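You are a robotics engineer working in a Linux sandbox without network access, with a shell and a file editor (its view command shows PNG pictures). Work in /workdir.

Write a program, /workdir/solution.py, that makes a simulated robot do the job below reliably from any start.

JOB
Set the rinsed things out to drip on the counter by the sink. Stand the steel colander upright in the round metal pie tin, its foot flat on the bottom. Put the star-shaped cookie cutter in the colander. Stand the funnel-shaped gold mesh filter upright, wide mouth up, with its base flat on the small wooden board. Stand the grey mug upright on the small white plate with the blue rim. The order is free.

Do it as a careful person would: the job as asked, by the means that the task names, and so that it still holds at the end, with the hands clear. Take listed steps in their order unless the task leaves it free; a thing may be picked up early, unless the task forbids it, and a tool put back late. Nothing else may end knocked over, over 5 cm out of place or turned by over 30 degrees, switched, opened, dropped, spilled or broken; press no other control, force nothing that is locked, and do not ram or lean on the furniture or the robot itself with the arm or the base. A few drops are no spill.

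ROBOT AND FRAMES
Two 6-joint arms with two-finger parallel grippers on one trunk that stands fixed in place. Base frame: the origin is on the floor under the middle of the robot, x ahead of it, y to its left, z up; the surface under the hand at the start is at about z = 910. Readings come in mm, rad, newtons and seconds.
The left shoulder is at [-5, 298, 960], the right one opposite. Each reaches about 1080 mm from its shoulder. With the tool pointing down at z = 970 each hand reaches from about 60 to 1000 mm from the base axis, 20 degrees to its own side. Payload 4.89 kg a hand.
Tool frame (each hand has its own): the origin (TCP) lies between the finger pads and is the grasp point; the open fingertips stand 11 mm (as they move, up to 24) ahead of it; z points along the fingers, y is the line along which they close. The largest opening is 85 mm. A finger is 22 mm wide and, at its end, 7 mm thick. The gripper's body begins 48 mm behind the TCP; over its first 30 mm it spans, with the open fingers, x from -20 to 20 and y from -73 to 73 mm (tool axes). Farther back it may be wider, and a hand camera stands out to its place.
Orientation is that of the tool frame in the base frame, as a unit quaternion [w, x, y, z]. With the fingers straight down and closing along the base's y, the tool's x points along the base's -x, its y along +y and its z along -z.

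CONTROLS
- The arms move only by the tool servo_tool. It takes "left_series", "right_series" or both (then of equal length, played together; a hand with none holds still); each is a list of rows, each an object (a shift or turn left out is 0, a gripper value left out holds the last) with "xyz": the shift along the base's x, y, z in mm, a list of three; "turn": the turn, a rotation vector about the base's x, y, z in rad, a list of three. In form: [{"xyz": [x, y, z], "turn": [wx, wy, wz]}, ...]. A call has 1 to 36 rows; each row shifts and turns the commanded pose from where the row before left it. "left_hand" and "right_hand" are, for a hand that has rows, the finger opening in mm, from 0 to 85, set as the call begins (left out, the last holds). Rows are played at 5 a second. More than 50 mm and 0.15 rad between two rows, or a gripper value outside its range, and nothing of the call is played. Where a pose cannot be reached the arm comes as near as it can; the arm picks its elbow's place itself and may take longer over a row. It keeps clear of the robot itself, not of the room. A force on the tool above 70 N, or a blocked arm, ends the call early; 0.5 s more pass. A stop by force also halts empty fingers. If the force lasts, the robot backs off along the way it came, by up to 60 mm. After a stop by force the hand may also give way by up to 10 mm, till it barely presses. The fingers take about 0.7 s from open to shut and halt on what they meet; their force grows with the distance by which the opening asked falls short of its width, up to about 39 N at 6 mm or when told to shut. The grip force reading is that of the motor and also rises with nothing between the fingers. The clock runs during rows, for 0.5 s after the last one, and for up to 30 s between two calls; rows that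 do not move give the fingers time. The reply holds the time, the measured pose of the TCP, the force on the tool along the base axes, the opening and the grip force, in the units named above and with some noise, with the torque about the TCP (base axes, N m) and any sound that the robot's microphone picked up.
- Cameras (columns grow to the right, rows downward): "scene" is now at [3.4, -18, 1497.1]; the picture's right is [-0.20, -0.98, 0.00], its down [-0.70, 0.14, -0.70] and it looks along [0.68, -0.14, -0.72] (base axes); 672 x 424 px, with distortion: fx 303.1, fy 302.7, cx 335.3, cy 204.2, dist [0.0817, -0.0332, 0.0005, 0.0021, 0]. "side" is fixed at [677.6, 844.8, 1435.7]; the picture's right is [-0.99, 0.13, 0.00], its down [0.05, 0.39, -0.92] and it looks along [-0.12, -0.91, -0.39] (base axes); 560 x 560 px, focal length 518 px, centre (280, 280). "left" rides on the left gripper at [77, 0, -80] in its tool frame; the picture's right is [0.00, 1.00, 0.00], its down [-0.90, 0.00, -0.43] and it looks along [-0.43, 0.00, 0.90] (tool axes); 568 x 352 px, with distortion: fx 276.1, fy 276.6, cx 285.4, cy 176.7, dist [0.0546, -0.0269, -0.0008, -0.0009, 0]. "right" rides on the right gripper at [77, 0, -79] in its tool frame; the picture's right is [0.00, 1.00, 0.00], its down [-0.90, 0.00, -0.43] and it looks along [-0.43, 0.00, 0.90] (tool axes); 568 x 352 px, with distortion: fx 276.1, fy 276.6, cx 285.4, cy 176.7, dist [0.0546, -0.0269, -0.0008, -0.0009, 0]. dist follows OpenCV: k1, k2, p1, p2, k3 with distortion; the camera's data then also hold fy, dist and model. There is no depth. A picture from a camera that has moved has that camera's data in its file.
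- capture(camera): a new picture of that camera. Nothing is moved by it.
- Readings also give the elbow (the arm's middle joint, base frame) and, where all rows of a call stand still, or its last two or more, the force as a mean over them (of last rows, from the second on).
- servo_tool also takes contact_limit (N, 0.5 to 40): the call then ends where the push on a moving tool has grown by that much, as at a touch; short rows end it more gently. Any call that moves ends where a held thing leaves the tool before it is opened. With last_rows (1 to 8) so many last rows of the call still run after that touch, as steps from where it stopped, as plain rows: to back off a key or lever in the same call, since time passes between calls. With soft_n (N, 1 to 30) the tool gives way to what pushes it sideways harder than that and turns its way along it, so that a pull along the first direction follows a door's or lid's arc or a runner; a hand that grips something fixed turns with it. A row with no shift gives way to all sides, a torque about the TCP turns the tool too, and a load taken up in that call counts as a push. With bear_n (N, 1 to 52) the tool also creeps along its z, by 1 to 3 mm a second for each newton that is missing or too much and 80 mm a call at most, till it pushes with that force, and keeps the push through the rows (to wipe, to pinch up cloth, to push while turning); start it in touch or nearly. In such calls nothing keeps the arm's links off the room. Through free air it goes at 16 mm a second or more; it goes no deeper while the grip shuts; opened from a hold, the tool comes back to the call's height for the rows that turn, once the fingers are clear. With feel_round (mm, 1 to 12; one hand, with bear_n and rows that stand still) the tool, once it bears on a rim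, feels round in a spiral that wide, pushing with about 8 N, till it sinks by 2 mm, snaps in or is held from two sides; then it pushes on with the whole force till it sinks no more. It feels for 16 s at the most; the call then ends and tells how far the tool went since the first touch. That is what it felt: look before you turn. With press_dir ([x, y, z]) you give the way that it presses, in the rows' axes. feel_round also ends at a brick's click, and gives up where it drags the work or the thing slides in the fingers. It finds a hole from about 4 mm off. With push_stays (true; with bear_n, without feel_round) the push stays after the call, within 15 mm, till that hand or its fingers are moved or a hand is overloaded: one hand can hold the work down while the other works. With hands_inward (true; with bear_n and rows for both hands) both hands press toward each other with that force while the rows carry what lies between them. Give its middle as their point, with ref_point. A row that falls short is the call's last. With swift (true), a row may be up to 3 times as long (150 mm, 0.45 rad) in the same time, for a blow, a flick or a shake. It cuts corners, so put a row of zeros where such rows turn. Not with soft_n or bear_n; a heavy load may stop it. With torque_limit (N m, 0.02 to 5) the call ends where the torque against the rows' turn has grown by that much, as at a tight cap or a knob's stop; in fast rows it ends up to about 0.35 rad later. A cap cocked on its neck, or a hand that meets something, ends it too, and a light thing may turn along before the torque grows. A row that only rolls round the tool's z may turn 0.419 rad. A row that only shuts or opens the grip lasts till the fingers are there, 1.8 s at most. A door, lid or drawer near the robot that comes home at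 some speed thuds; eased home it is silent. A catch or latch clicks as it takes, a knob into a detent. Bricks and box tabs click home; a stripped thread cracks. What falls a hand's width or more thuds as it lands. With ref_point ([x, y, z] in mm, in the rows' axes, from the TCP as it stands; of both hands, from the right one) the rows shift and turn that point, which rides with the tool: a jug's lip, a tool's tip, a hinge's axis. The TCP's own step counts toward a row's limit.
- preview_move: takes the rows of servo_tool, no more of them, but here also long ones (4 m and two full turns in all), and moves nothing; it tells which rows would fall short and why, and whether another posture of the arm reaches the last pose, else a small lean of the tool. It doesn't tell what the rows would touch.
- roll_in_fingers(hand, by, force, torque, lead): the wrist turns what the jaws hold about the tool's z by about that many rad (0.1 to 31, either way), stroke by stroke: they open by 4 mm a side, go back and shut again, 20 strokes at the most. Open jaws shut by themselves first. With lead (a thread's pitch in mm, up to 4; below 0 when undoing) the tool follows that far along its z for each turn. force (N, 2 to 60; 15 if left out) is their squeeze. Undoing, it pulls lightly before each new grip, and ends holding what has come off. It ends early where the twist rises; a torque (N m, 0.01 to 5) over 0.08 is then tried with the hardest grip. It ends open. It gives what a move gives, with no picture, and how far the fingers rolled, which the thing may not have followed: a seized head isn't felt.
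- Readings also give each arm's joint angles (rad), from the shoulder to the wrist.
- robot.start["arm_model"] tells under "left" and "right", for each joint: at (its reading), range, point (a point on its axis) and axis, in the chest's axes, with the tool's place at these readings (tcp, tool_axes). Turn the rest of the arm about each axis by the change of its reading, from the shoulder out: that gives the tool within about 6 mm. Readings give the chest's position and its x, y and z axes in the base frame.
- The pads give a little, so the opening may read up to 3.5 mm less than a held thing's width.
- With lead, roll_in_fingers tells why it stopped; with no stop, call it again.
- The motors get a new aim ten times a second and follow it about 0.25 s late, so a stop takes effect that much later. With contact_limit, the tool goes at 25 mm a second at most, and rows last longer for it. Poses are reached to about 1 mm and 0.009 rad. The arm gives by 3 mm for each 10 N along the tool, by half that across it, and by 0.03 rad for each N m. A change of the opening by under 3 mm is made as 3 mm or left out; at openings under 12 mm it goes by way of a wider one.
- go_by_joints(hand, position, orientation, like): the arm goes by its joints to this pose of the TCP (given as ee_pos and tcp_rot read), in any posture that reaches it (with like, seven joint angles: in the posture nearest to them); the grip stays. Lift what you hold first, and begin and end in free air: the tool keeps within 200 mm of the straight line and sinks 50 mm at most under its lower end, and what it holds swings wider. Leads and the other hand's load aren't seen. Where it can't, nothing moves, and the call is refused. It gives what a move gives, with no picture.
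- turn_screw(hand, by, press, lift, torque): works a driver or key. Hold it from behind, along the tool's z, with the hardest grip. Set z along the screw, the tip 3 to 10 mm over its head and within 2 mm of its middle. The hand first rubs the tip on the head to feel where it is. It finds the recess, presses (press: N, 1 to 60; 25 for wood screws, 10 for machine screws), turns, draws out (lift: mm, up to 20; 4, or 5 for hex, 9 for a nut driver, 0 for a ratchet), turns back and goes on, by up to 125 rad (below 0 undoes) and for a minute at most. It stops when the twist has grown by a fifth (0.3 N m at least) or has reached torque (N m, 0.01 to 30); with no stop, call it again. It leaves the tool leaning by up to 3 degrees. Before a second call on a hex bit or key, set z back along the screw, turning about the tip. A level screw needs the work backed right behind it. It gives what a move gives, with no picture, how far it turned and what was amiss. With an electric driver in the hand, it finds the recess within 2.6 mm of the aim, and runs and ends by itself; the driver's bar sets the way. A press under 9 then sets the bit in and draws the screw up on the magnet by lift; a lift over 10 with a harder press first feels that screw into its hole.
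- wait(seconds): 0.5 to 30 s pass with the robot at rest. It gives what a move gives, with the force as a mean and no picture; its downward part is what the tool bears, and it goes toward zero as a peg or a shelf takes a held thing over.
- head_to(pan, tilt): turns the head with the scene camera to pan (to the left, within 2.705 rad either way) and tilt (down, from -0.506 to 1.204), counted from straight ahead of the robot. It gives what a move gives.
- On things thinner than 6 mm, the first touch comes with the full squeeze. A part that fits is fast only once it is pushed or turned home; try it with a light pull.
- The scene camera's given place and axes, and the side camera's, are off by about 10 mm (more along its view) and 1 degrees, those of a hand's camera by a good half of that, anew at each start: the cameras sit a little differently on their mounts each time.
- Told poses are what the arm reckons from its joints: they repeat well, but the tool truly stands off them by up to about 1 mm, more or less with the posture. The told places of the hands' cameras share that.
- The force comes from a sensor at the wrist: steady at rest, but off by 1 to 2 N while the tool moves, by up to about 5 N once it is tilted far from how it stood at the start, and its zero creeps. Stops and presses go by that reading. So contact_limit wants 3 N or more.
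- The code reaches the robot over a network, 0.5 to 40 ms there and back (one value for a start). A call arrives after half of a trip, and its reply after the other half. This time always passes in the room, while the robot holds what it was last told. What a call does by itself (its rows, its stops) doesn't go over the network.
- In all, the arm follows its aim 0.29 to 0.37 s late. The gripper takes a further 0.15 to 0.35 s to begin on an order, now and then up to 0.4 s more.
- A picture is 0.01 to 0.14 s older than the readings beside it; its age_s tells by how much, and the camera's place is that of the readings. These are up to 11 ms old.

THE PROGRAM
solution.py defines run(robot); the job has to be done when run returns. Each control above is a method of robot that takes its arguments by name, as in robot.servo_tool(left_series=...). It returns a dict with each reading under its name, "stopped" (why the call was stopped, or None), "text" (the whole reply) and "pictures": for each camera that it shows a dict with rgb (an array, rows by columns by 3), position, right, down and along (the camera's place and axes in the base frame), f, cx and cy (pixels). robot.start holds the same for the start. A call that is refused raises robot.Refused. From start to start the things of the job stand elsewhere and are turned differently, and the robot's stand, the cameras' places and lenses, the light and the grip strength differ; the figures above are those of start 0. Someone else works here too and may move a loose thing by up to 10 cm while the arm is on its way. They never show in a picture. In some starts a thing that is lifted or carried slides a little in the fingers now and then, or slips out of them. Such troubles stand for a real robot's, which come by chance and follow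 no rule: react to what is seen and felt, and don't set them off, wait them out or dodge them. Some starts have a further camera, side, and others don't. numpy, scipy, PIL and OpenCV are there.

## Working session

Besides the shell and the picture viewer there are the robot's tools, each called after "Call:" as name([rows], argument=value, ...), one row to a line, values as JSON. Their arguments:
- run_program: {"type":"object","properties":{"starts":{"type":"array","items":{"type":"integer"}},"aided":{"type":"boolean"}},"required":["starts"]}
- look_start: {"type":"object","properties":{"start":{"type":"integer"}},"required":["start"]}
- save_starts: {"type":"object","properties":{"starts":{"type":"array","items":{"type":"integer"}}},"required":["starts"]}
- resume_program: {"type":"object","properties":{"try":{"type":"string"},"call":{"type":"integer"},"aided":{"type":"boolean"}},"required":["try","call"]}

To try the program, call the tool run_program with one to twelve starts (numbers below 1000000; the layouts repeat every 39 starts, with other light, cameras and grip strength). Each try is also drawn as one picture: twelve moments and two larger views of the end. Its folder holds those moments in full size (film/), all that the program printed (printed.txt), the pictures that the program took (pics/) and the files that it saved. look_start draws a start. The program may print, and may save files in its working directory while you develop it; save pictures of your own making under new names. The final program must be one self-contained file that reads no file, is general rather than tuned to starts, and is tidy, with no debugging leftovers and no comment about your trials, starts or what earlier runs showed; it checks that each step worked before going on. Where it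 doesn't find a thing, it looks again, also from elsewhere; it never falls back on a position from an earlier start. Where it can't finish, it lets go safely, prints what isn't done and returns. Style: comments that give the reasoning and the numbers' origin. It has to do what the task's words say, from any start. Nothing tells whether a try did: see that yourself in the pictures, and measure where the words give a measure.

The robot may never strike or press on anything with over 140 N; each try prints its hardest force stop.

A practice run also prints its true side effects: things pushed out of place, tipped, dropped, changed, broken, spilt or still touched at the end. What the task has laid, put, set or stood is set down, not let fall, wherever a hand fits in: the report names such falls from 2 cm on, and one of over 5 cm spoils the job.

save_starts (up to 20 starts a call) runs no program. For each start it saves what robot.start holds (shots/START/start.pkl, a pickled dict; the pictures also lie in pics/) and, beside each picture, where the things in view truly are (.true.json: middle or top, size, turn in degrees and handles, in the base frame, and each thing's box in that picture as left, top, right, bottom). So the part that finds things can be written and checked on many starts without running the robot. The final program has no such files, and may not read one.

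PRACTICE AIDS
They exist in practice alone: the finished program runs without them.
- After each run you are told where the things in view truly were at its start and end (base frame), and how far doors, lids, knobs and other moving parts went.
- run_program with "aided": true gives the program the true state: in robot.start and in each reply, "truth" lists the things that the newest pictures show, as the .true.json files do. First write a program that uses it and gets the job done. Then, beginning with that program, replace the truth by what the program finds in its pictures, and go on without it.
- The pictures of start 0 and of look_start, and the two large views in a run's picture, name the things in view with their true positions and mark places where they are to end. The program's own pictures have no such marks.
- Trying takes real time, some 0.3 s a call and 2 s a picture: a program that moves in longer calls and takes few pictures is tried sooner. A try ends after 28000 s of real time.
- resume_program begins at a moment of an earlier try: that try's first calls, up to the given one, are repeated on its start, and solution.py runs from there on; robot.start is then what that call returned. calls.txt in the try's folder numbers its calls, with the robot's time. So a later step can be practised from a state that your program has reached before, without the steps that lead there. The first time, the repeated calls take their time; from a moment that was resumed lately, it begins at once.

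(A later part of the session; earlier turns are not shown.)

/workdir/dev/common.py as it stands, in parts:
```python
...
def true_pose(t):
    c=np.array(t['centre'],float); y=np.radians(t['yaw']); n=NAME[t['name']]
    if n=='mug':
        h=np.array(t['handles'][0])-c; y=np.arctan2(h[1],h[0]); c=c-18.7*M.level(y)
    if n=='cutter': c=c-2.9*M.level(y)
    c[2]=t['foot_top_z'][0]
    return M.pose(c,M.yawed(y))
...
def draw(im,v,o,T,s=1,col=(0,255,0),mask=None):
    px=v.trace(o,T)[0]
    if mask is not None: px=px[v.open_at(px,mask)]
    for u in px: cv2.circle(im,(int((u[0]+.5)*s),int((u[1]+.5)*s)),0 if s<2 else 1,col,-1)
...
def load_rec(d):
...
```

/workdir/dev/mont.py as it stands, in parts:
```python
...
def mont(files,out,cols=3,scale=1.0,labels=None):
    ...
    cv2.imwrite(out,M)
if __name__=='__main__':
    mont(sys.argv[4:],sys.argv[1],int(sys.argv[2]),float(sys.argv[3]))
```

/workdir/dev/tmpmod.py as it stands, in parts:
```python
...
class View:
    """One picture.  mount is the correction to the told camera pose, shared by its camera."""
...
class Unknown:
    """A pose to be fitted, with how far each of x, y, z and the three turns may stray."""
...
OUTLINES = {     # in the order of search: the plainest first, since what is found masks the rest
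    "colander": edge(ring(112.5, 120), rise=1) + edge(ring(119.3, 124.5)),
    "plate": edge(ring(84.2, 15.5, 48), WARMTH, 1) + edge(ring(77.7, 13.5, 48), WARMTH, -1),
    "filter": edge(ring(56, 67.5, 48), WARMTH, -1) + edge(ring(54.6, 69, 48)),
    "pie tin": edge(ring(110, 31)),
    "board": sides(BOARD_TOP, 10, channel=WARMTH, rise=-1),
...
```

```bash
cd /workdir && head -90 runs/008_start0/trace.txt | cut -c1-190
```

```text
#4 t5.1 r n8 {'right_hand': 85.0} -> [305.1, -344.3, 1118.7] F[-0.1, -0.3, 0.6] w85.3  
#5 t10.2 l n22 {'left_hand': 85.0} -> [619.4, 289.3, 1200.6] F[1.1, -0.3, 0.7] w85.3  
#6 t12.0 l n6 {'left_hand': 85.0} -> [759.2, 281.0, 1124.9] F[0.0, 0.8, 0.4] w85.3  
#8 t13.3 r n3 {'right_hand': 85.0} -> [304.1, -344.0, 1118.8] F[-0.2, -0.3, 0.4] w85.3  
#9 t15.5 l n8 {'left_hand': 85.0} -> [732.1, 55.1, 1096.9] F[0.8, 1.5, 0.2] w85.3  
#11 t16.9 r n3 {'right_hand': 85.0} -> [305.3, -344.1, 1118.9] F[-0.2, -0.2, 0.3] w85.3  
#12 t19.3 l n8 {'left_hand': 85.0} -> [603.4, 146.9, 1148.9] F[0.7, 0.0, 0.2] w85.3  
#13 t22.3 l n12 {'left_hand': 85.0} -> [474.3, 41.7, 1093.4] F[0.6, 0.1, 0.9] w85.3  
#14 t23.7 l n4 {'left_hand': 85.0} -> [499.3, 31.5, 1141.6] F[0.1, 0.5, 0.5] w85.3  
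#16 t27.3 l n14 {'left_hand': 85.0} -> [304.4, 345.0, 1118.8] F[0.3, -0.3, 1.0] w85.3  
#17 t32.3 r n22 {'right_hand': 85.0} -> [460.8, -414.2, 1141.3] F[0.0, -0.1, -0.1] w85.3  
#19 t33.6 l n3 {'left_hand': 85.0} -> [304.5, 343.7, 1118.9] F[0.4, 0.3, 0.3] w85.3  
#20 t36.0 r n8 {'right_hand': 85.0} -> [639.8, -476.9, 1097.5] F[0.5, 0.5, 0.1] w85.3  
#21 p7 find colander 1.81 at [444.7, -12.5, 910.1] yaw 2 lean 0.0 err [-0.3, 0.5, 0.6] true yaw 51 tilt 0
#21 p7 handle colander 0.31 at [444.7, -12.5, 910.1] yaw 52 lean 0.0 err [-0.3, 0.5, 0.6] true yaw 51 tilt 0
#21 p7 find plate 1.94 at [791.9, 6.7, 910.2] yaw -7 lean 0.0 err [-0.1, -0.3, 0.7] true yaw -109 tilt 0
#21 p7 find filter 1.40 at [719.7, -168.5, 909.4] yaw -0 lean 0.0 err [-0.3, 0.5, -1.1] true yaw -91 tilt 0
#21 p7 find pie tin 1.48 at [489.0, -369.6, 909.8] yaw 1 lean 0.0 err [-1.0, 0.4, -0.2] true yaw -90 tilt 0
#21 p7 find board 1.48 at [753.1, -344.8, 910.8] yaw 66 lean 0.0 err [-0.9, -0.8, 0.8] true yaw 67 tilt 0
#21 p7 find mug 1.53 at [863.3, 300.9, 921.0] yaw 1 lean 0.0 err [23.0, 18.3, -0.5] true yaw -103 tilt 0
#21 p7 handle mug 0.09 at [863.3, 300.9, 921.0] yaw -103 lean 0.0 err [0.2, -0.4, -0.5] true yaw -103 tilt 0
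#21 p7 find cutter 2.13 at [781.6, -505.7, 909.8] yaw -1 lean 0.0 err [1.6, -1.7, -0.2] true yaw 143 tilt 0
#21 p7 handle colander 0.28 at [444.7, -12.8, 910.7] yaw 52 lean 0.0 err [-0.3, 0.2, 1.2] true yaw 51 tilt 0
#21 p7 handle mug 0.19 at [863.5, 301.2, 921.2] yaw -104 lean 0.0 err [0.1, 0.0, -0.3] true yaw -103 tilt 0
#22 t45.0 l n3 {'left_hand': 85.0} -> [304.6, 344.6, 1119.1] F[0.0, 0.2, -0.1] w85.3  
#23 t50.5 r n21 {'right_hand': 76.0} -> [631.5, -410.0, 973.9] F[-0.4, 0.0, 0.1] w76.3  
#24 t55.9 r n24 {'right_hand': 76.0} -> [758.9, -479.8, 979.6] F[0.4, 0.4, -0.7] w76.3  
#25 p8 confirm cutter 2.50 at [781.0, -505.9, 909.5] yaw -2 lean 0.0 err [1.0, -1.9, -0.5] true yaw 143 tilt 0
#26 t57.2 r n3 {'contact_limit': 4.0} -> [759.6, -481.3, 979.5] F[1.0, 0.1, -0.1] w76.3  
#27 t60.1 r n9 {'contact_limit': 4.0} -> [773.8, -501.3, 936.1] F[0.6, 0.6, 0.5] w76.3  
#28 p9 confirm cutter 2.21 at [780.9, -505.8, 909.4] yaw -1 lean 0.0 err [0.9, -1.8, -0.6] true yaw 143 tilt 0
#29 t62.1 r n1 {'right_hand': 0.0} -> [773.8, -501.2, 936.3] F[0.6, -0.2, 0.6] w52.6  
#30 t63.7 r n5  -> [773.6, -501.9, 955.6] F[1.0, 0.4, -0.7] w52.6  
#32 t68.1 r n17  -> [605.0, -254.1, 969.4] F[1.1, -0.2, -0.2] w52.6  
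#33 t70.7 r n10  -> [548.7, -173.0, 1075.1] F[1.1, -0.1, -0.1] w52.6  
#34 t73.7 r n12  -> [437.4, -8.4, 1074.8] F[1.3, -0.1, -0.1] w52.6  
#35 p11 confirm colander 1.69 at [443.1, -13.7, 910.7] yaw 52 lean 0.0 err [-1.9, -0.7, 1.2] true yaw 51 tilt 0
#36 t74.9 r n3 {'contact_limit': 4.0} -> [435.2, -9.2, 1074.9] F[1.4, -0.2, -0.6] w52.6  
#37 t80.2 r n16 {'contact_limit': 4.0} -> [435.2, -9.8, 963.7] F[0.6, 0.1, 0.4] w52.6  
#38 t82.2 r n13 {'contact_limit': 4.0} -> [435.6, -9.1, 959.1] F[1.5, -0.6, 1.4] w52.6 stopped in row 7 (right hand): the force on the tool changed by as much as was asked; the commanded pos
#39 p12 touch cutter -0.67 at [443.1, -13.1, 932.5] yaw -2 lean 0.7 err [2.2, -2.2, -0.5] true yaw 145 tilt 0
#39 p12 confirm colander 0.00 at [444.6, -26.4, 910.7] yaw 52 lean 0.0 err [-0.4, -14.4, 0.2] true yaw 52 tilt 0
#40 t86.2 r n17  -> [434.8, -9.5, 1075.1] F[0.9, -0.1, -0.5] w52.6  
#43 t92.8 r n1 {'right_hand': 76.0} -> [434.8, -9.4, 1075.0] F[0.6, -0.3, -0.4] w76.0  
#44 t95.6 r n9 {'contact_limit': 8.0} -> [420.6, 11.6, 1117.6] F[1.2, 0.1, -0.4] w76.0  
#45 t97.4 r n5 {'right_hand': 85.0} -> [425.7, 16.5, 1175.4] F[0.4, -0.7, -0.3] w85.3  
#46 p15 find colander 1.70 at [442.1, -12.4, 910.4] yaw -1 lean 0.0 err [-1.9, -0.4, 0.9] true yaw 52 tilt 0
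#46 p15 handle colander 0.18 at [442.1, -12.4, 910.4] yaw 51 lean 0.0 err [-1.9, -0.4, 0.9] true yaw 52 tilt 0
#46 p15 handle colander 0.18 at [442.1, -12.4, 910.4] yaw 51 lean 0.0 err [-1.9, -0.4, 0.9] true yaw 52 tilt 0
#47 t102.1 r n13 {'right_hand': 44.0} -> [348.0, 80.0, 1075.6] F[1.1, 0.5, 0.3] w43.9  
#48 p16 confirm colander 1.33 at [442.1, -12.0, 910.7] yaw 53 lean 0.0 err [-1.9, 0.0, 1.2] true yaw 52 tilt 0
#49 t103.3 r n3 {'contact_limit': 4.0} -> [345.7, 78.1, 1076.6] F[0.9, -0.1, -0.1] w43.9  
#50 t106.1 r n9 {'contact_limit': 4.0} -> [360.2, 63.9, 1030.7] F[0.4, 0.1, 0.3] w43.9  
#51 p17 confirm colander 1.06 at [441.7, -11.7, 911.0] yaw 54 lean 0.0 err [-2.3, 0.3, 1.5] true yaw 52 tilt 0
#52 t108.4 r n1 {'right_hand': 0.0} -> [360.3, 64.0, 1030.3] F[0.8, -0.2, 0.4] w6.5  
#53 t110.8 r n5  -> [359.2, 63.4, 1050.7] F[1.0, -0.1, -3.4] w6.5  
#54 p18 load colander 0.74 at [455.3, -14.6, 930.3] yaw 55 lean 4.7 err [8.3, 6.5, -6.4] true yaw 48 tilt 3
#55 t112.6 r n1 {'right_hand': 44.0} -> [359.2, 63.4, 1050.8] F[0.6, 0.2, 0.4] w43.9  
#56 t115.4 r n9 {'contact_limit': 8.0} -> [343.3, 76.6, 1096.8] F[0.9, -0.1, 0.2] w43.9  
#57 t117.4 r n4 {'right_hand': 30.0} -> [343.6, 76.5, 1167.0] F[1.2, 0.2, -0.3] w29.9  
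#58 t120.4 r n12 {'right_hand': 30.0} -> [646.6, -154.3, 1087.2] F[0.8, 0.6, 0.1] w29.9  
#59 t121.8 r n4 {'right_hand': 30.0} -> [646.7, -153.9, 1017.4] F[1.0, 0.5, 0.2] w29.9  
#60 p19 confirm filter 1.68 at [718.6, -168.8, 909.2] yaw 1 lean 0.0 err [-1.4, 0.2, -1.3] true yaw -91 tilt 0
#61 t123.0 r n3 {'contact_limit': 4.0} -> [645.1, -154.8, 1017.8] F[1.3, 0.6, 0.3] w29.9  
#62 t125.7 r n8 {'contact_limit': 4.0} -> [666.8, -159.7, 975.8] F[0.3, 0.5, -0.1] w29.9  
#63 p20 confirm filter 1.70 at [718.9, -168.7, 909.3] yaw 1 lean 0.0 err [-1.1, 0.3, -1.2] true yaw -91 tilt 0
#64 t127.2 r n1 {'right_hand': 0.0} -> [666.9, -159.7, 976.0] F[0.8, 0.9, 0.9] w4.7  
#65 t128.8 r n5  -> [666.9, -158.6, 995.3] F[0.8, 0.4, -0.5] w4.7  
#66 p21 load filter 1.44 at [723.5, -167.2, 927.4] yaw 2 lean 4.0 err [2.5, 1.4, -3.2] true yaw -95 tilt 3
#67 t130.4 r n4  -> [666.3, -156.1, 999.6] F[0.9, 0.2, -0.5] w4.7  
#68 p22 load filter 1.37 at [719.3, -168.4, 929.2] yaw 1 lean 0.4 err [3.0, 1.7, -3.4] true yaw -96 tilt 1
#69 t133.4 r n11  -> [693.5, -314.2, 1007.2] F[0.7, 0.2, 0.3] w4.7  
#70 t134.8 r n4  -> [699.4, -347.4, 1006.5] F[0.7, 0.3, -0.3] w4.7  
#71 p23 load filter 1.43 at [752.9, -345.6, 935.4] yaw 16 lean 0.3 err [2.1, 2.3, -4.1] true yaw -81 tilt 2
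#71 p23 confirm board 1.37 at [753.0, -343.5, 909.9] yaw 67 lean 0.0 err [-1.0, 0.5, -0.1] true yaw 67 tilt 0
#72 t136.2 r n3 {'contact_limit': 4.0} -> [698.5, -344.8, 1006.1] F[0.6, -0.3, -0.1] w4.7  
#73 t137.6 r n4 {'contact_limit': 4.0} -> [699.8, -344.7, 997.9] F[0.9, 0.0, 0.2] w4.7  
#74 t140.2 r n14 {'contact_limit': 4.0} -> [699.2, -345.3, 989.1] F[0.9, -0.2, 0.2] w4.7 stopped in row 11 (right hand): the force on the tool changed by as much as was asked; the commanded 
#75 p24 load filter 1.44 at [754.2, -343.5, 918.7] yaw 16 lean 0.9 err [2.6, 2.4, -3.8] true yaw -81 tilt 1
#75 p24 touch filter -3.32 at [754.2, -343.5, 918.7] yaw 16 lean 0.9 err [2.6, 2.4, -3.8] true yaw -81 tilt 1
#75 p24 confirm board 1.36 at [753.1, -343.5, 909.5] yaw 66 lean 0.0 err [-0.9, 0.5, -0.5] true yaw 67 tilt 0
#76 t141.6 r n1 {'right_hand': 30.0} -> [699.3, -345.3, 989.2] F[0.7, 0.1, 0.3] w29.9  
#77 t144.2 r n8 {'contact_limit': 8.0} -> [679.2, -343.7, 1032.2] F[1.1, 0.1, -0.4] w29.9  
#78 p25 confirm filter 1.60 at [749.1, -346.5, 921.6] yaw 16 lean 0.0 err [-0.9, -0.5, -0.9] true yaw -82 tilt 0
#79 t146.4 r n6 {'right_hand': 85.0} -> [542.0, -342.9, 1107.9] F[1.0, 0.0, 0.0] w85.0  
#80 t150.3 r n17 {'right_hand': 85.0} -> [304.9, -343.7, 1118.4] F[0.5, -0.2, -0.1] w85.0  
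#81 t153.6 l n12 {'left_hand': 34.0} -> [617.0, 378.1, 1092.8] F[-0.5, 0.4, 0.4] w34.6  
#82 t156.0 l n9 {'left_hand': 34.0} -> [847.9, 246.6, 1051.3] F[-0.7, 1.6, 0.9] w34.6  
#83 p26 confirm mug 1.11 at [866.4, 306.4, 921.2] yaw -103 lean 0.0 err [3.1, 5.2, -0.3] true yaw -103 tilt 0
#84 t157.2 l n3 {'contact_limit': 4.0} -> [850.4, 252.1, 1052.9] F[-0.4, 1.1, 0.5] w34.6  
```

View /workdir/runs/008_start0/film.png

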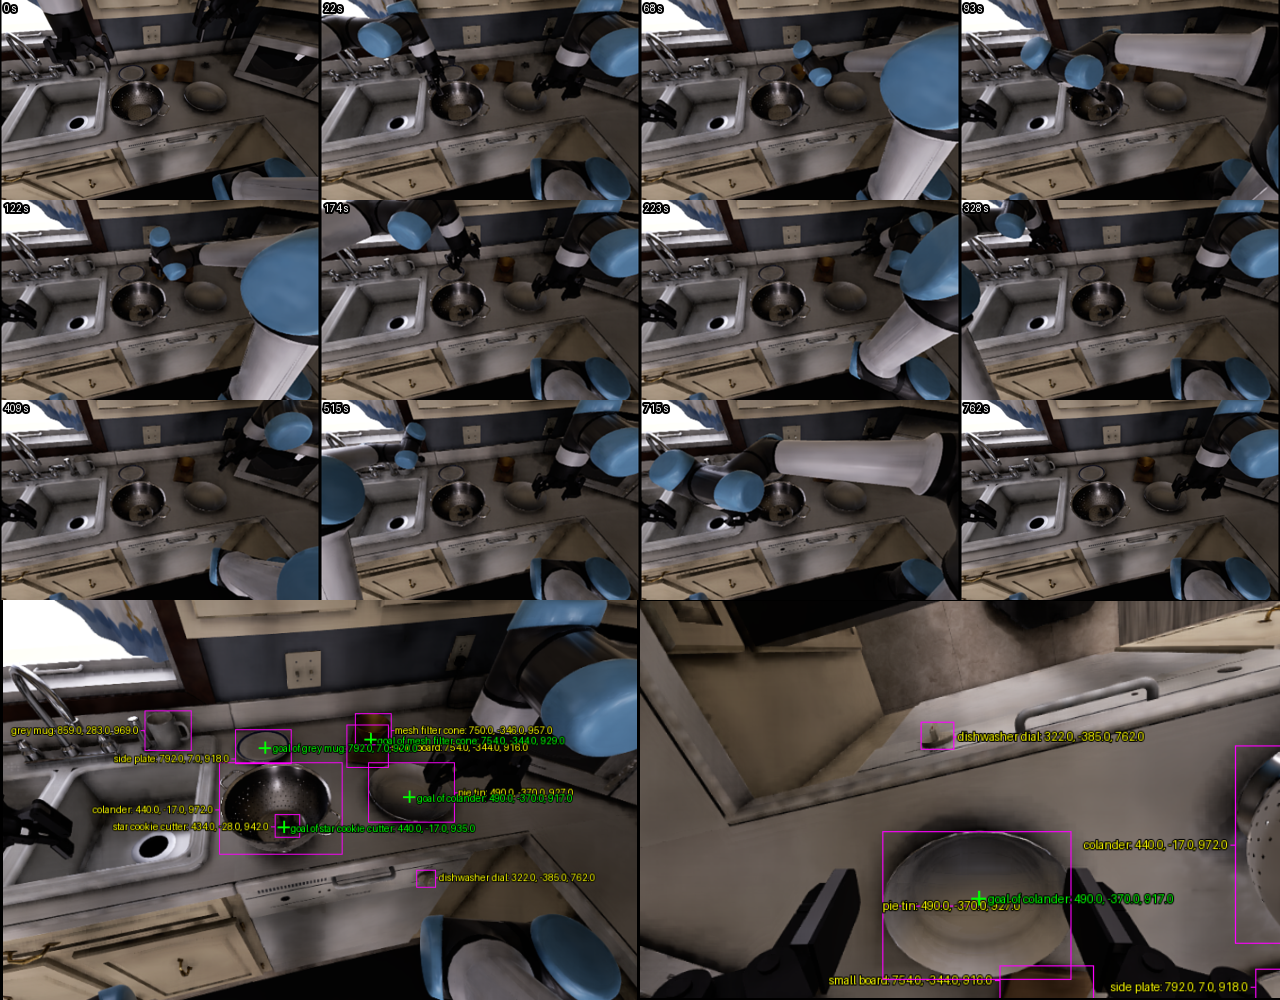

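```bash
cd /workdir && sed -n 90,100p runs/008_start0/trace.txt | cut -c1-170; grep -E "confirm|load" runs/008_start0/trace.txt | sed -n 19,50p | cut -c1-130; cat dev/mont.py; cat > dev/show.py <<'EOF'
from common import *
from mont import mont
def tpose(t):
    T=true_pose(t); return T
def views(d):
    S,L=load_rec(d); N=pickle.load(open(f'/workdir/runs/{d}/notes.pkl','rb')); mounts={h:M.Unknown(T,M.ON_MOUNT) for h,T in N[-1][7].items()}
    return S,L,N,mounts
def view(p,mounts):
    v=M.View(p,mounts[p['cam']],p['tool'],p['width']); v.rgb=p['rgb']; return v
if __name__=='__main__':
    d=sys.argv[1]; S,L,N,mounts=views(d); ims=[]; sc=float(sys.argv[3]) if len(sys.argv)>3 else 1; over=(sys.argv[4] if len(sys.argv)>4 else 'te')
    for k in eval(sys.argv[2]):
        p=S[k]; v=view(p,mounts); g=np.clip((p['rgb']/np.percentile(p['rgb'],98))**0.7*235,0,255).astype(np.uint8)
        im=cv2.resize(g,None,fx=sc,fy=sc,interpolation=cv2.INTER_CUBIC)
        if 't' in over:
            for n,t in p['truth'].items(): draw(im,v,M.OUTLINES[n],tpose(t),sc,(0,255,0))
        if 'e' in over:
            for kind,n,score,T,shot,*_ in N:
                if shot==k and T is not None: draw(im,v,M.OUTLINES[n],T,sc,(255,0,0))
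        cv2.putText(im,str(k),(4,16),0,.6,(255,255,0),2); ims.append(im)
    mont(ims,'/workdir/dev/m1.png',2 if sc>1 or len(ims)<5 else 3,1)
EOF
python dev/show.py 008_start0 "[11,12,16,17,18,23,26,27,28]"
```

```text
#84 t157.2 l n3 {'contact_limit': 4.0} -> [850.4, 252.1, 1052.9] F[-0.4, 1.1, 0.5] w34.6  
#85 t159.8 l n8 {'contact_limit': 4.0} -> [877.8, 270.9, 1025.7] F[-1.1, 0.8, 1.4] w34.6  
#86 p27 confirm mug 0.10 at [872.0, 298.2, 922.2] yaw -103 lean 0.0 err [8.8, -3.0, 0.7] true yaw -103 tilt 0
#87 t160.6 l n1 {'left_hand': 34.0} -> [877.7, 270.8, 1025.8] F[-0.7, 0.9, 1.4] w34.6  
#88 t163.1 l n8 {'contact_limit': 8.0} -> [851.0, 252.2, 1051.7] F[-0.3, 0.8, 1.0] w34.6  
#89 t167.4 l n15 {'left_hand': 85.0} -> [804.5, 66.9, 1144.0] F[-1.0, 1.8, 1.1] w85.3  
#90 t171.0 l n15 {'left_hand': 85.0} -> [705.4, 234.2, 1116.8] F[0.1, 0.9, 0.6] w85.3  
#91 t174.2 l n13 {'left_hand': 85.0} -> [496.3, -80.8, 1173.6] F[0.5, 0.6, -0.1] w85.3  
#92 t175.9 l n6 {'left_hand': 85.0} -> [468.9, 11.0, 1176.0] F[0.1, 0.1, 0.6] w85.3  
#93 p28 find colander 1.68 at [440.0, -16.8, 910.4] yaw -0 lean 0.0 err [-0.0, 0.2, 0.9] true yaw 48 tilt 0
#93 p28 handle colander 0.06 at [440.0, -16.8, 910.4] yaw 48 lean 0.0 err [-0.0, 0.2, 0.9] true yaw 48 tilt 0
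#141 p46 confirm colander 1.29 at [438.2, -17.0, 910.8] yaw 51 lean 0.0 err [-1.8, 0.0, 1.3] true yaw 48 tilt 0
#144 p47 confirm colander 0.94 at [437.9, -17.1, 911.0] yaw 51 lean 0.0 err [-2.1, -0.1, 1.5] true yaw 48 tilt 0
#162 p51 confirm mug 1.16 at [867.6, 307.7, 921.1] yaw -103 lean 0.0 err [4.5, 6.5, -0.4] true yaw -103 tilt 0
#165 p52 confirm mug -0.07 at [876.2, 296.0, 922.3] yaw -103 lean 0.0 err [13.0, -5.3, 0.8] true yaw -103 tilt 0
#211 p68 confirm colander 1.23 at [438.4, -17.0, 910.9] yaw 49 lean 0.0 err [-1.6, -0.0, 1.4] true yaw 48 tilt 0
#214 p69 confirm colander 0.82 at [437.8, -17.1, 911.1] yaw 50 lean 0.0 err [-2.2, -0.1, 1.6] true yaw 48 tilt 0
#231 p73 confirm mug 1.06 at [867.8, 308.1, 921.2] yaw -103 lean 0.0 err [4.5, 6.9, -0.3] true yaw -103 tilt 0
#234 p74 confirm mug 0.06 at [877.0, 295.6, 922.5] yaw -104 lean 0.0 err [13.5, -5.6, 1.0] true yaw -103 tilt 0
#247 p78 confirm colander 1.17 at [438.2, -16.8, 910.7] yaw 50 lean 0.0 err [-1.8, 0.2, 1.2] true yaw 48 tilt 0
#250 p79 confirm colander 0.84 at [438.1, -17.1, 910.9] yaw 51 lean 0.0 err [-1.9, -0.1, 1.4] true yaw 48 tilt 0
#264 p83 confirm mug 1.06 at [867.4, 307.7, 921.1] yaw -102 lean 0.0 err [4.4, 6.5, -0.4] true yaw -103 tilt 0
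#267 p84 confirm mug 0.12 at [873.0, 294.9, 921.8] yaw -102 lean 0.0 err [10.2, -6.4, 0.3] true yaw -103 tilt 0
#281 p88 confirm colander 1.22 at [438.2, -16.9, 910.7] yaw 48 lean 0.0 err [-1.8, 0.1, 1.2] true yaw 48 tilt 0
#284 p89 confirm colander 0.72 at [438.0, -17.0, 910.9] yaw 49 lean 0.0 err [-2.0, 0.0, 1.4] true yaw 48 tilt 0
#298 p93 confirm mug 1.11 at [866.5, 306.1, 921.1] yaw -103 lean 0.0 err [3.4, 4.9, -0.4] true yaw -103 tilt 0
#301 p94 confirm mug -0.07 at [875.7, 294.2, 922.4] yaw -103 lean 0.0 err [12.6, -7.0, 0.9] true yaw -103 tilt 0
#315 p98 confirm colander 1.16 at [438.3, -16.8, 911.0] yaw 50 lean 0.0 err [-1.7, 0.2, 1.5] true yaw 48 tilt 0
#318 p99 confirm colander 0.83 at [437.8, -17.2, 910.9] yaw 50 lean 0.0 err [-2.2, -0.2, 1.4] true yaw 48 tilt 0
#332 p103 confirm mug 1.15 at [867.2, 306.9, 921.2] yaw -103 lean 0.0 err [4.0, 5.6, -0.3] true yaw -103 tilt 0
#335 p104 confirm mug 0.27 at [877.1, 296.7, 922.7] yaw -104 lean 0.0 err [13.6, -4.4, 1.2] true yaw -103 tilt 0
import cv2,sys,numpy as np
def mont(files,out,cols=3,scale=1.0,labels=None):
    ims=[]
    for i,f in enumerate(files):
        im=cv2.imread(f) if isinstance(f,str) else f.copy()
        if scale!=1: im=cv2.resize(im,None,fx=scale,fy=scale,interpolation=cv2.INTER_AREA if scale<1 else cv2.INTER_CUBIC)
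        l=labels[i] if labels else (f[-32:] if isinstance(f,str) else '')
        cv2.putText(im,str(l),(4,14),0,0.45,(0,255,255),1)
        ims.append(im)
    h=max(i.shape[0] for i in ims); w=max(i.shape[1] for i in ims)
    rows=(len(ims)+cols-1)//cols
    M=np.zeros((rows*h,cols*w,3),np.uint8)
    for k,im in enumerate(ims): M[k//cols*h:k//cols*h+im.shape[0],k%cols*w:k%cols*w+im.shape[1]]=im
    cv2.imwrite(out,M)
if __name__=='__main__':
    mont(sys.argv[4:],sys.argv[1],int(sys.argv[2]),float(sys.argv[3]))
```

View /workdir/dev/m1.png

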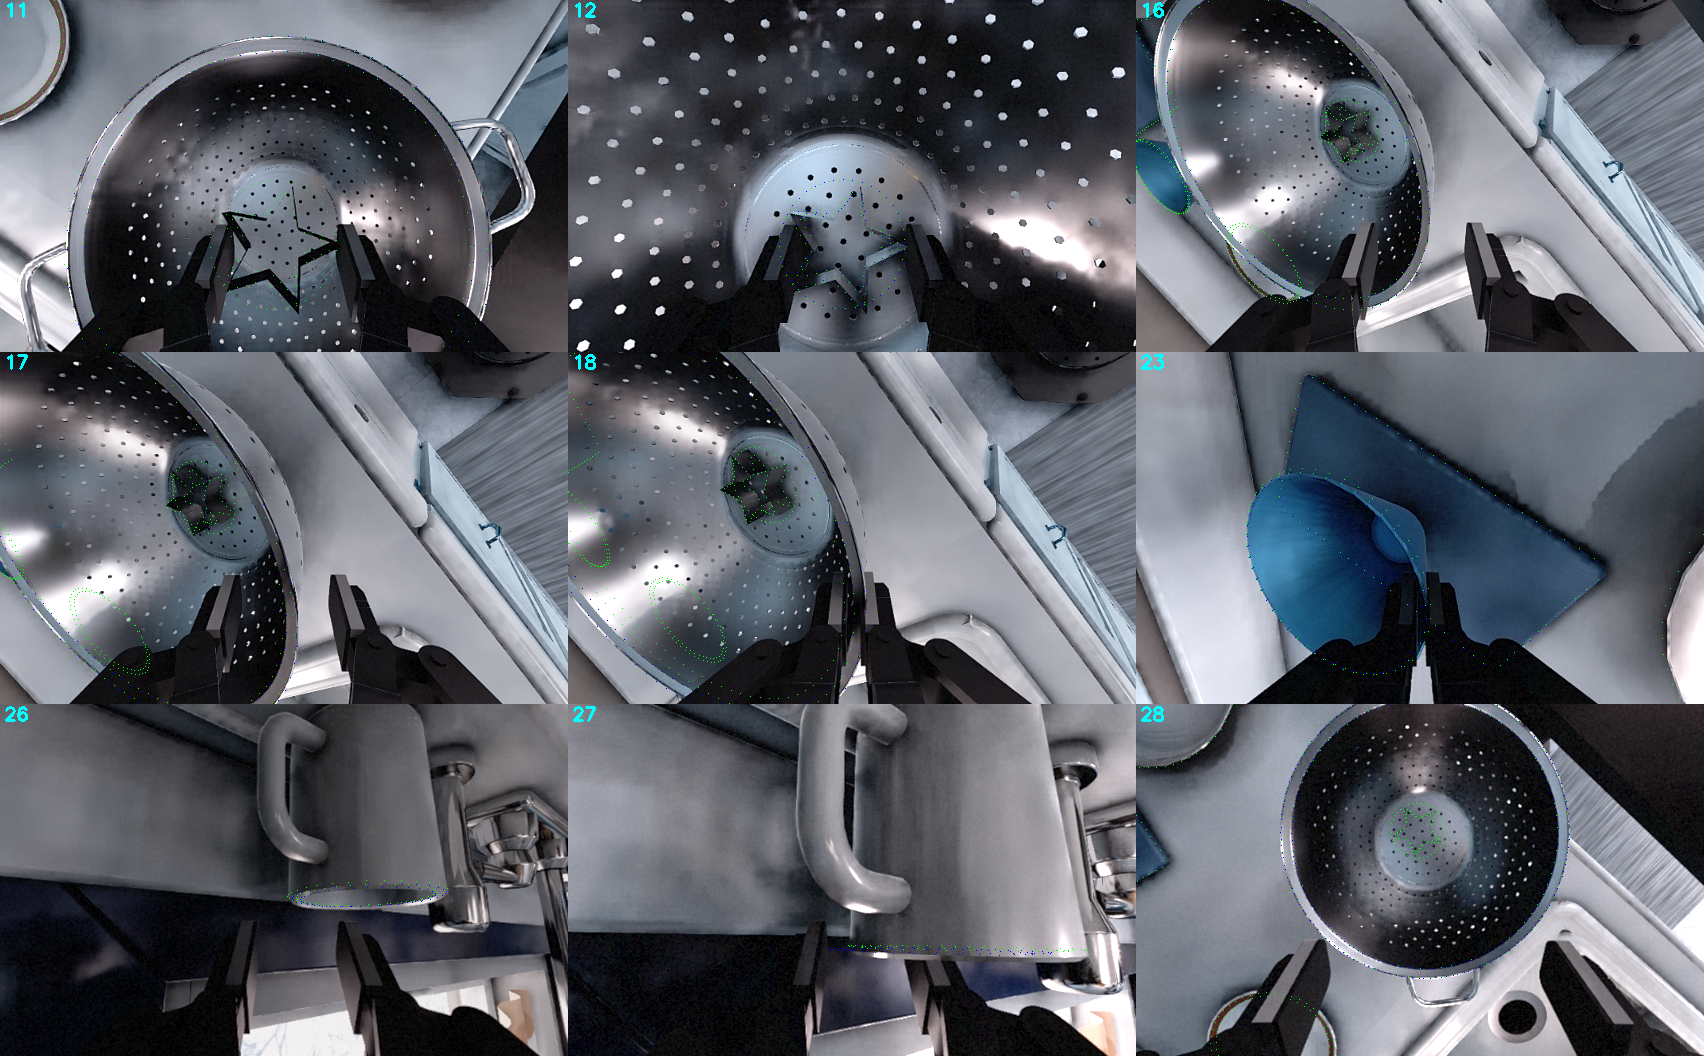

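```bash
cd /workdir && sed -i "s/cv2.putText(im,str(k),(4,16),0,.6,(255,255,0),2); ims.append(im)/cv2.putText(im,str(k),(4,16),0,.6,(255,255,0),2); ims.append(im[...,::-1].copy())/" dev/show.py && python dev/show.py 008_start0 "[17,20,26,27]" 1.7 t; python - <<'EOF'
import sys; sys.path.insert(0,'/workdir/dev')
from show import *
S,L,N,m=views('008_start0')
for n,t in S[18]['truth'].items(): print(n,t)
print(L[37][2]['stopped']); print(L[37][2]['text'][:900])
EOF
```

```text
filter {'name': 'mesh filter cone', 'centre': [720.0, -169.0, 945.0], 'size': [112.0, 107.0, 69.0], 'yaw': -91.0, 'tilt': 0, 'foot_top_z': [910.0, 979.0]}
board {'name': 'small board', 'centre': [754.0, -344.0, 916.0], 'size': [120.0, 240.0, 12.0], 'yaw': 67.0, 'tilt': 0, 'foot_top_z': [910.0, 922.0]}
colander {'name': 'colander', 'centre': [442.0, -20.0, 999.0], 'size': [300.0, 236.0, 125.0], 'yaw': 48.0, 'tilt': 3, 'foot_top_z': [928.0, 1069.0], 'handles': [[537.0, 92.0, 1059.0], [340.0, -127.0, 1056.0]]}
pie tin {'name': 'pie tin', 'centre': [490.0, -370.0, 927.0], 'size': [220.0, 209.0, 34.0], 'yaw': -90.0, 'tilt': 0, 'foot_top_z': [910.0, 944.0]}
cutter {'name': 'star cookie cutter', 'centre': [436.0, -31.0, 968.0], 'size': [55.0, 58.0, 20.0], 'yaw': 106.0, 'tilt': 3, 'foot_top_z': [956.0, 980.0]}
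mug {'name': 'grey mug', 'centre': [859.0, 283.0, 969.0], 'size': [117.0, 78.0, 95.0], 'yaw': -103.0, 'tilt': 0, 'foot_top_z': [921.0, 1016.0], 'handles': [[847.0, 233.0, 975.0]]}
plate {'name': 'side plate', 'centre': [792.0, 7.0, 918.0], 'size': [163.0, 163.0, 17.0], 'yaw': -109.0, 'tilt': 0, 'foot_top_z': [910.0, 927.0]}
stopped in row 7 (right hand): the force on the tool changed by as much as was asked; the commanded pose now lies on the row's line, as far along as the tool got
t: 82.2
left_ee_pos: [304.7, 344.5, 1119.0]
left_tcp_rot: [0.0, -0.124, 0.992, 0.002]
left_contact_force: [0.6, 0.1, 1.2]
left_wrist_torque: [-0.01, 0.08, 0.0]
left_width: 85.3
left_finger_force: 0.1
left_joint angles: [-0.248, -0.679, 0.0, 2.07, 1.391, 1.574, 0.002]
left_elbow: [-197.1, 347.9, 1290.8]
right_ee_pos: [435.6, -9.1, 959.1]
right_tcp_rot: [0.119, 0.855, -0.453, 0.223]
right_contact_force: [1.5, -0.6, 1.4]
right_wrist_torque: [0.17, 0.28, -0.1]
right_width: 52.6
right_finger_force: 38.4
right_joint angles: [0.798, 0.319, 0.0, 1.735, 1.941, 2.07, -1.34]
right_elbow: [148.0, -318.9, 1362.9]
right joints allow a turn about the tool's z of: [4.363, -1.571]
chest position: [0.3, 0.0, 960.0]
chest axes: [[1.0, 0.0, -0.0001], [0.0, 1.0, 0.0001], [0.0001, -0.0001, 1.0]]
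head pan, tilt: [-0.197, 0.799]
stopped in row 7 (right hand): the force on the tool changed by as much as was aske
```

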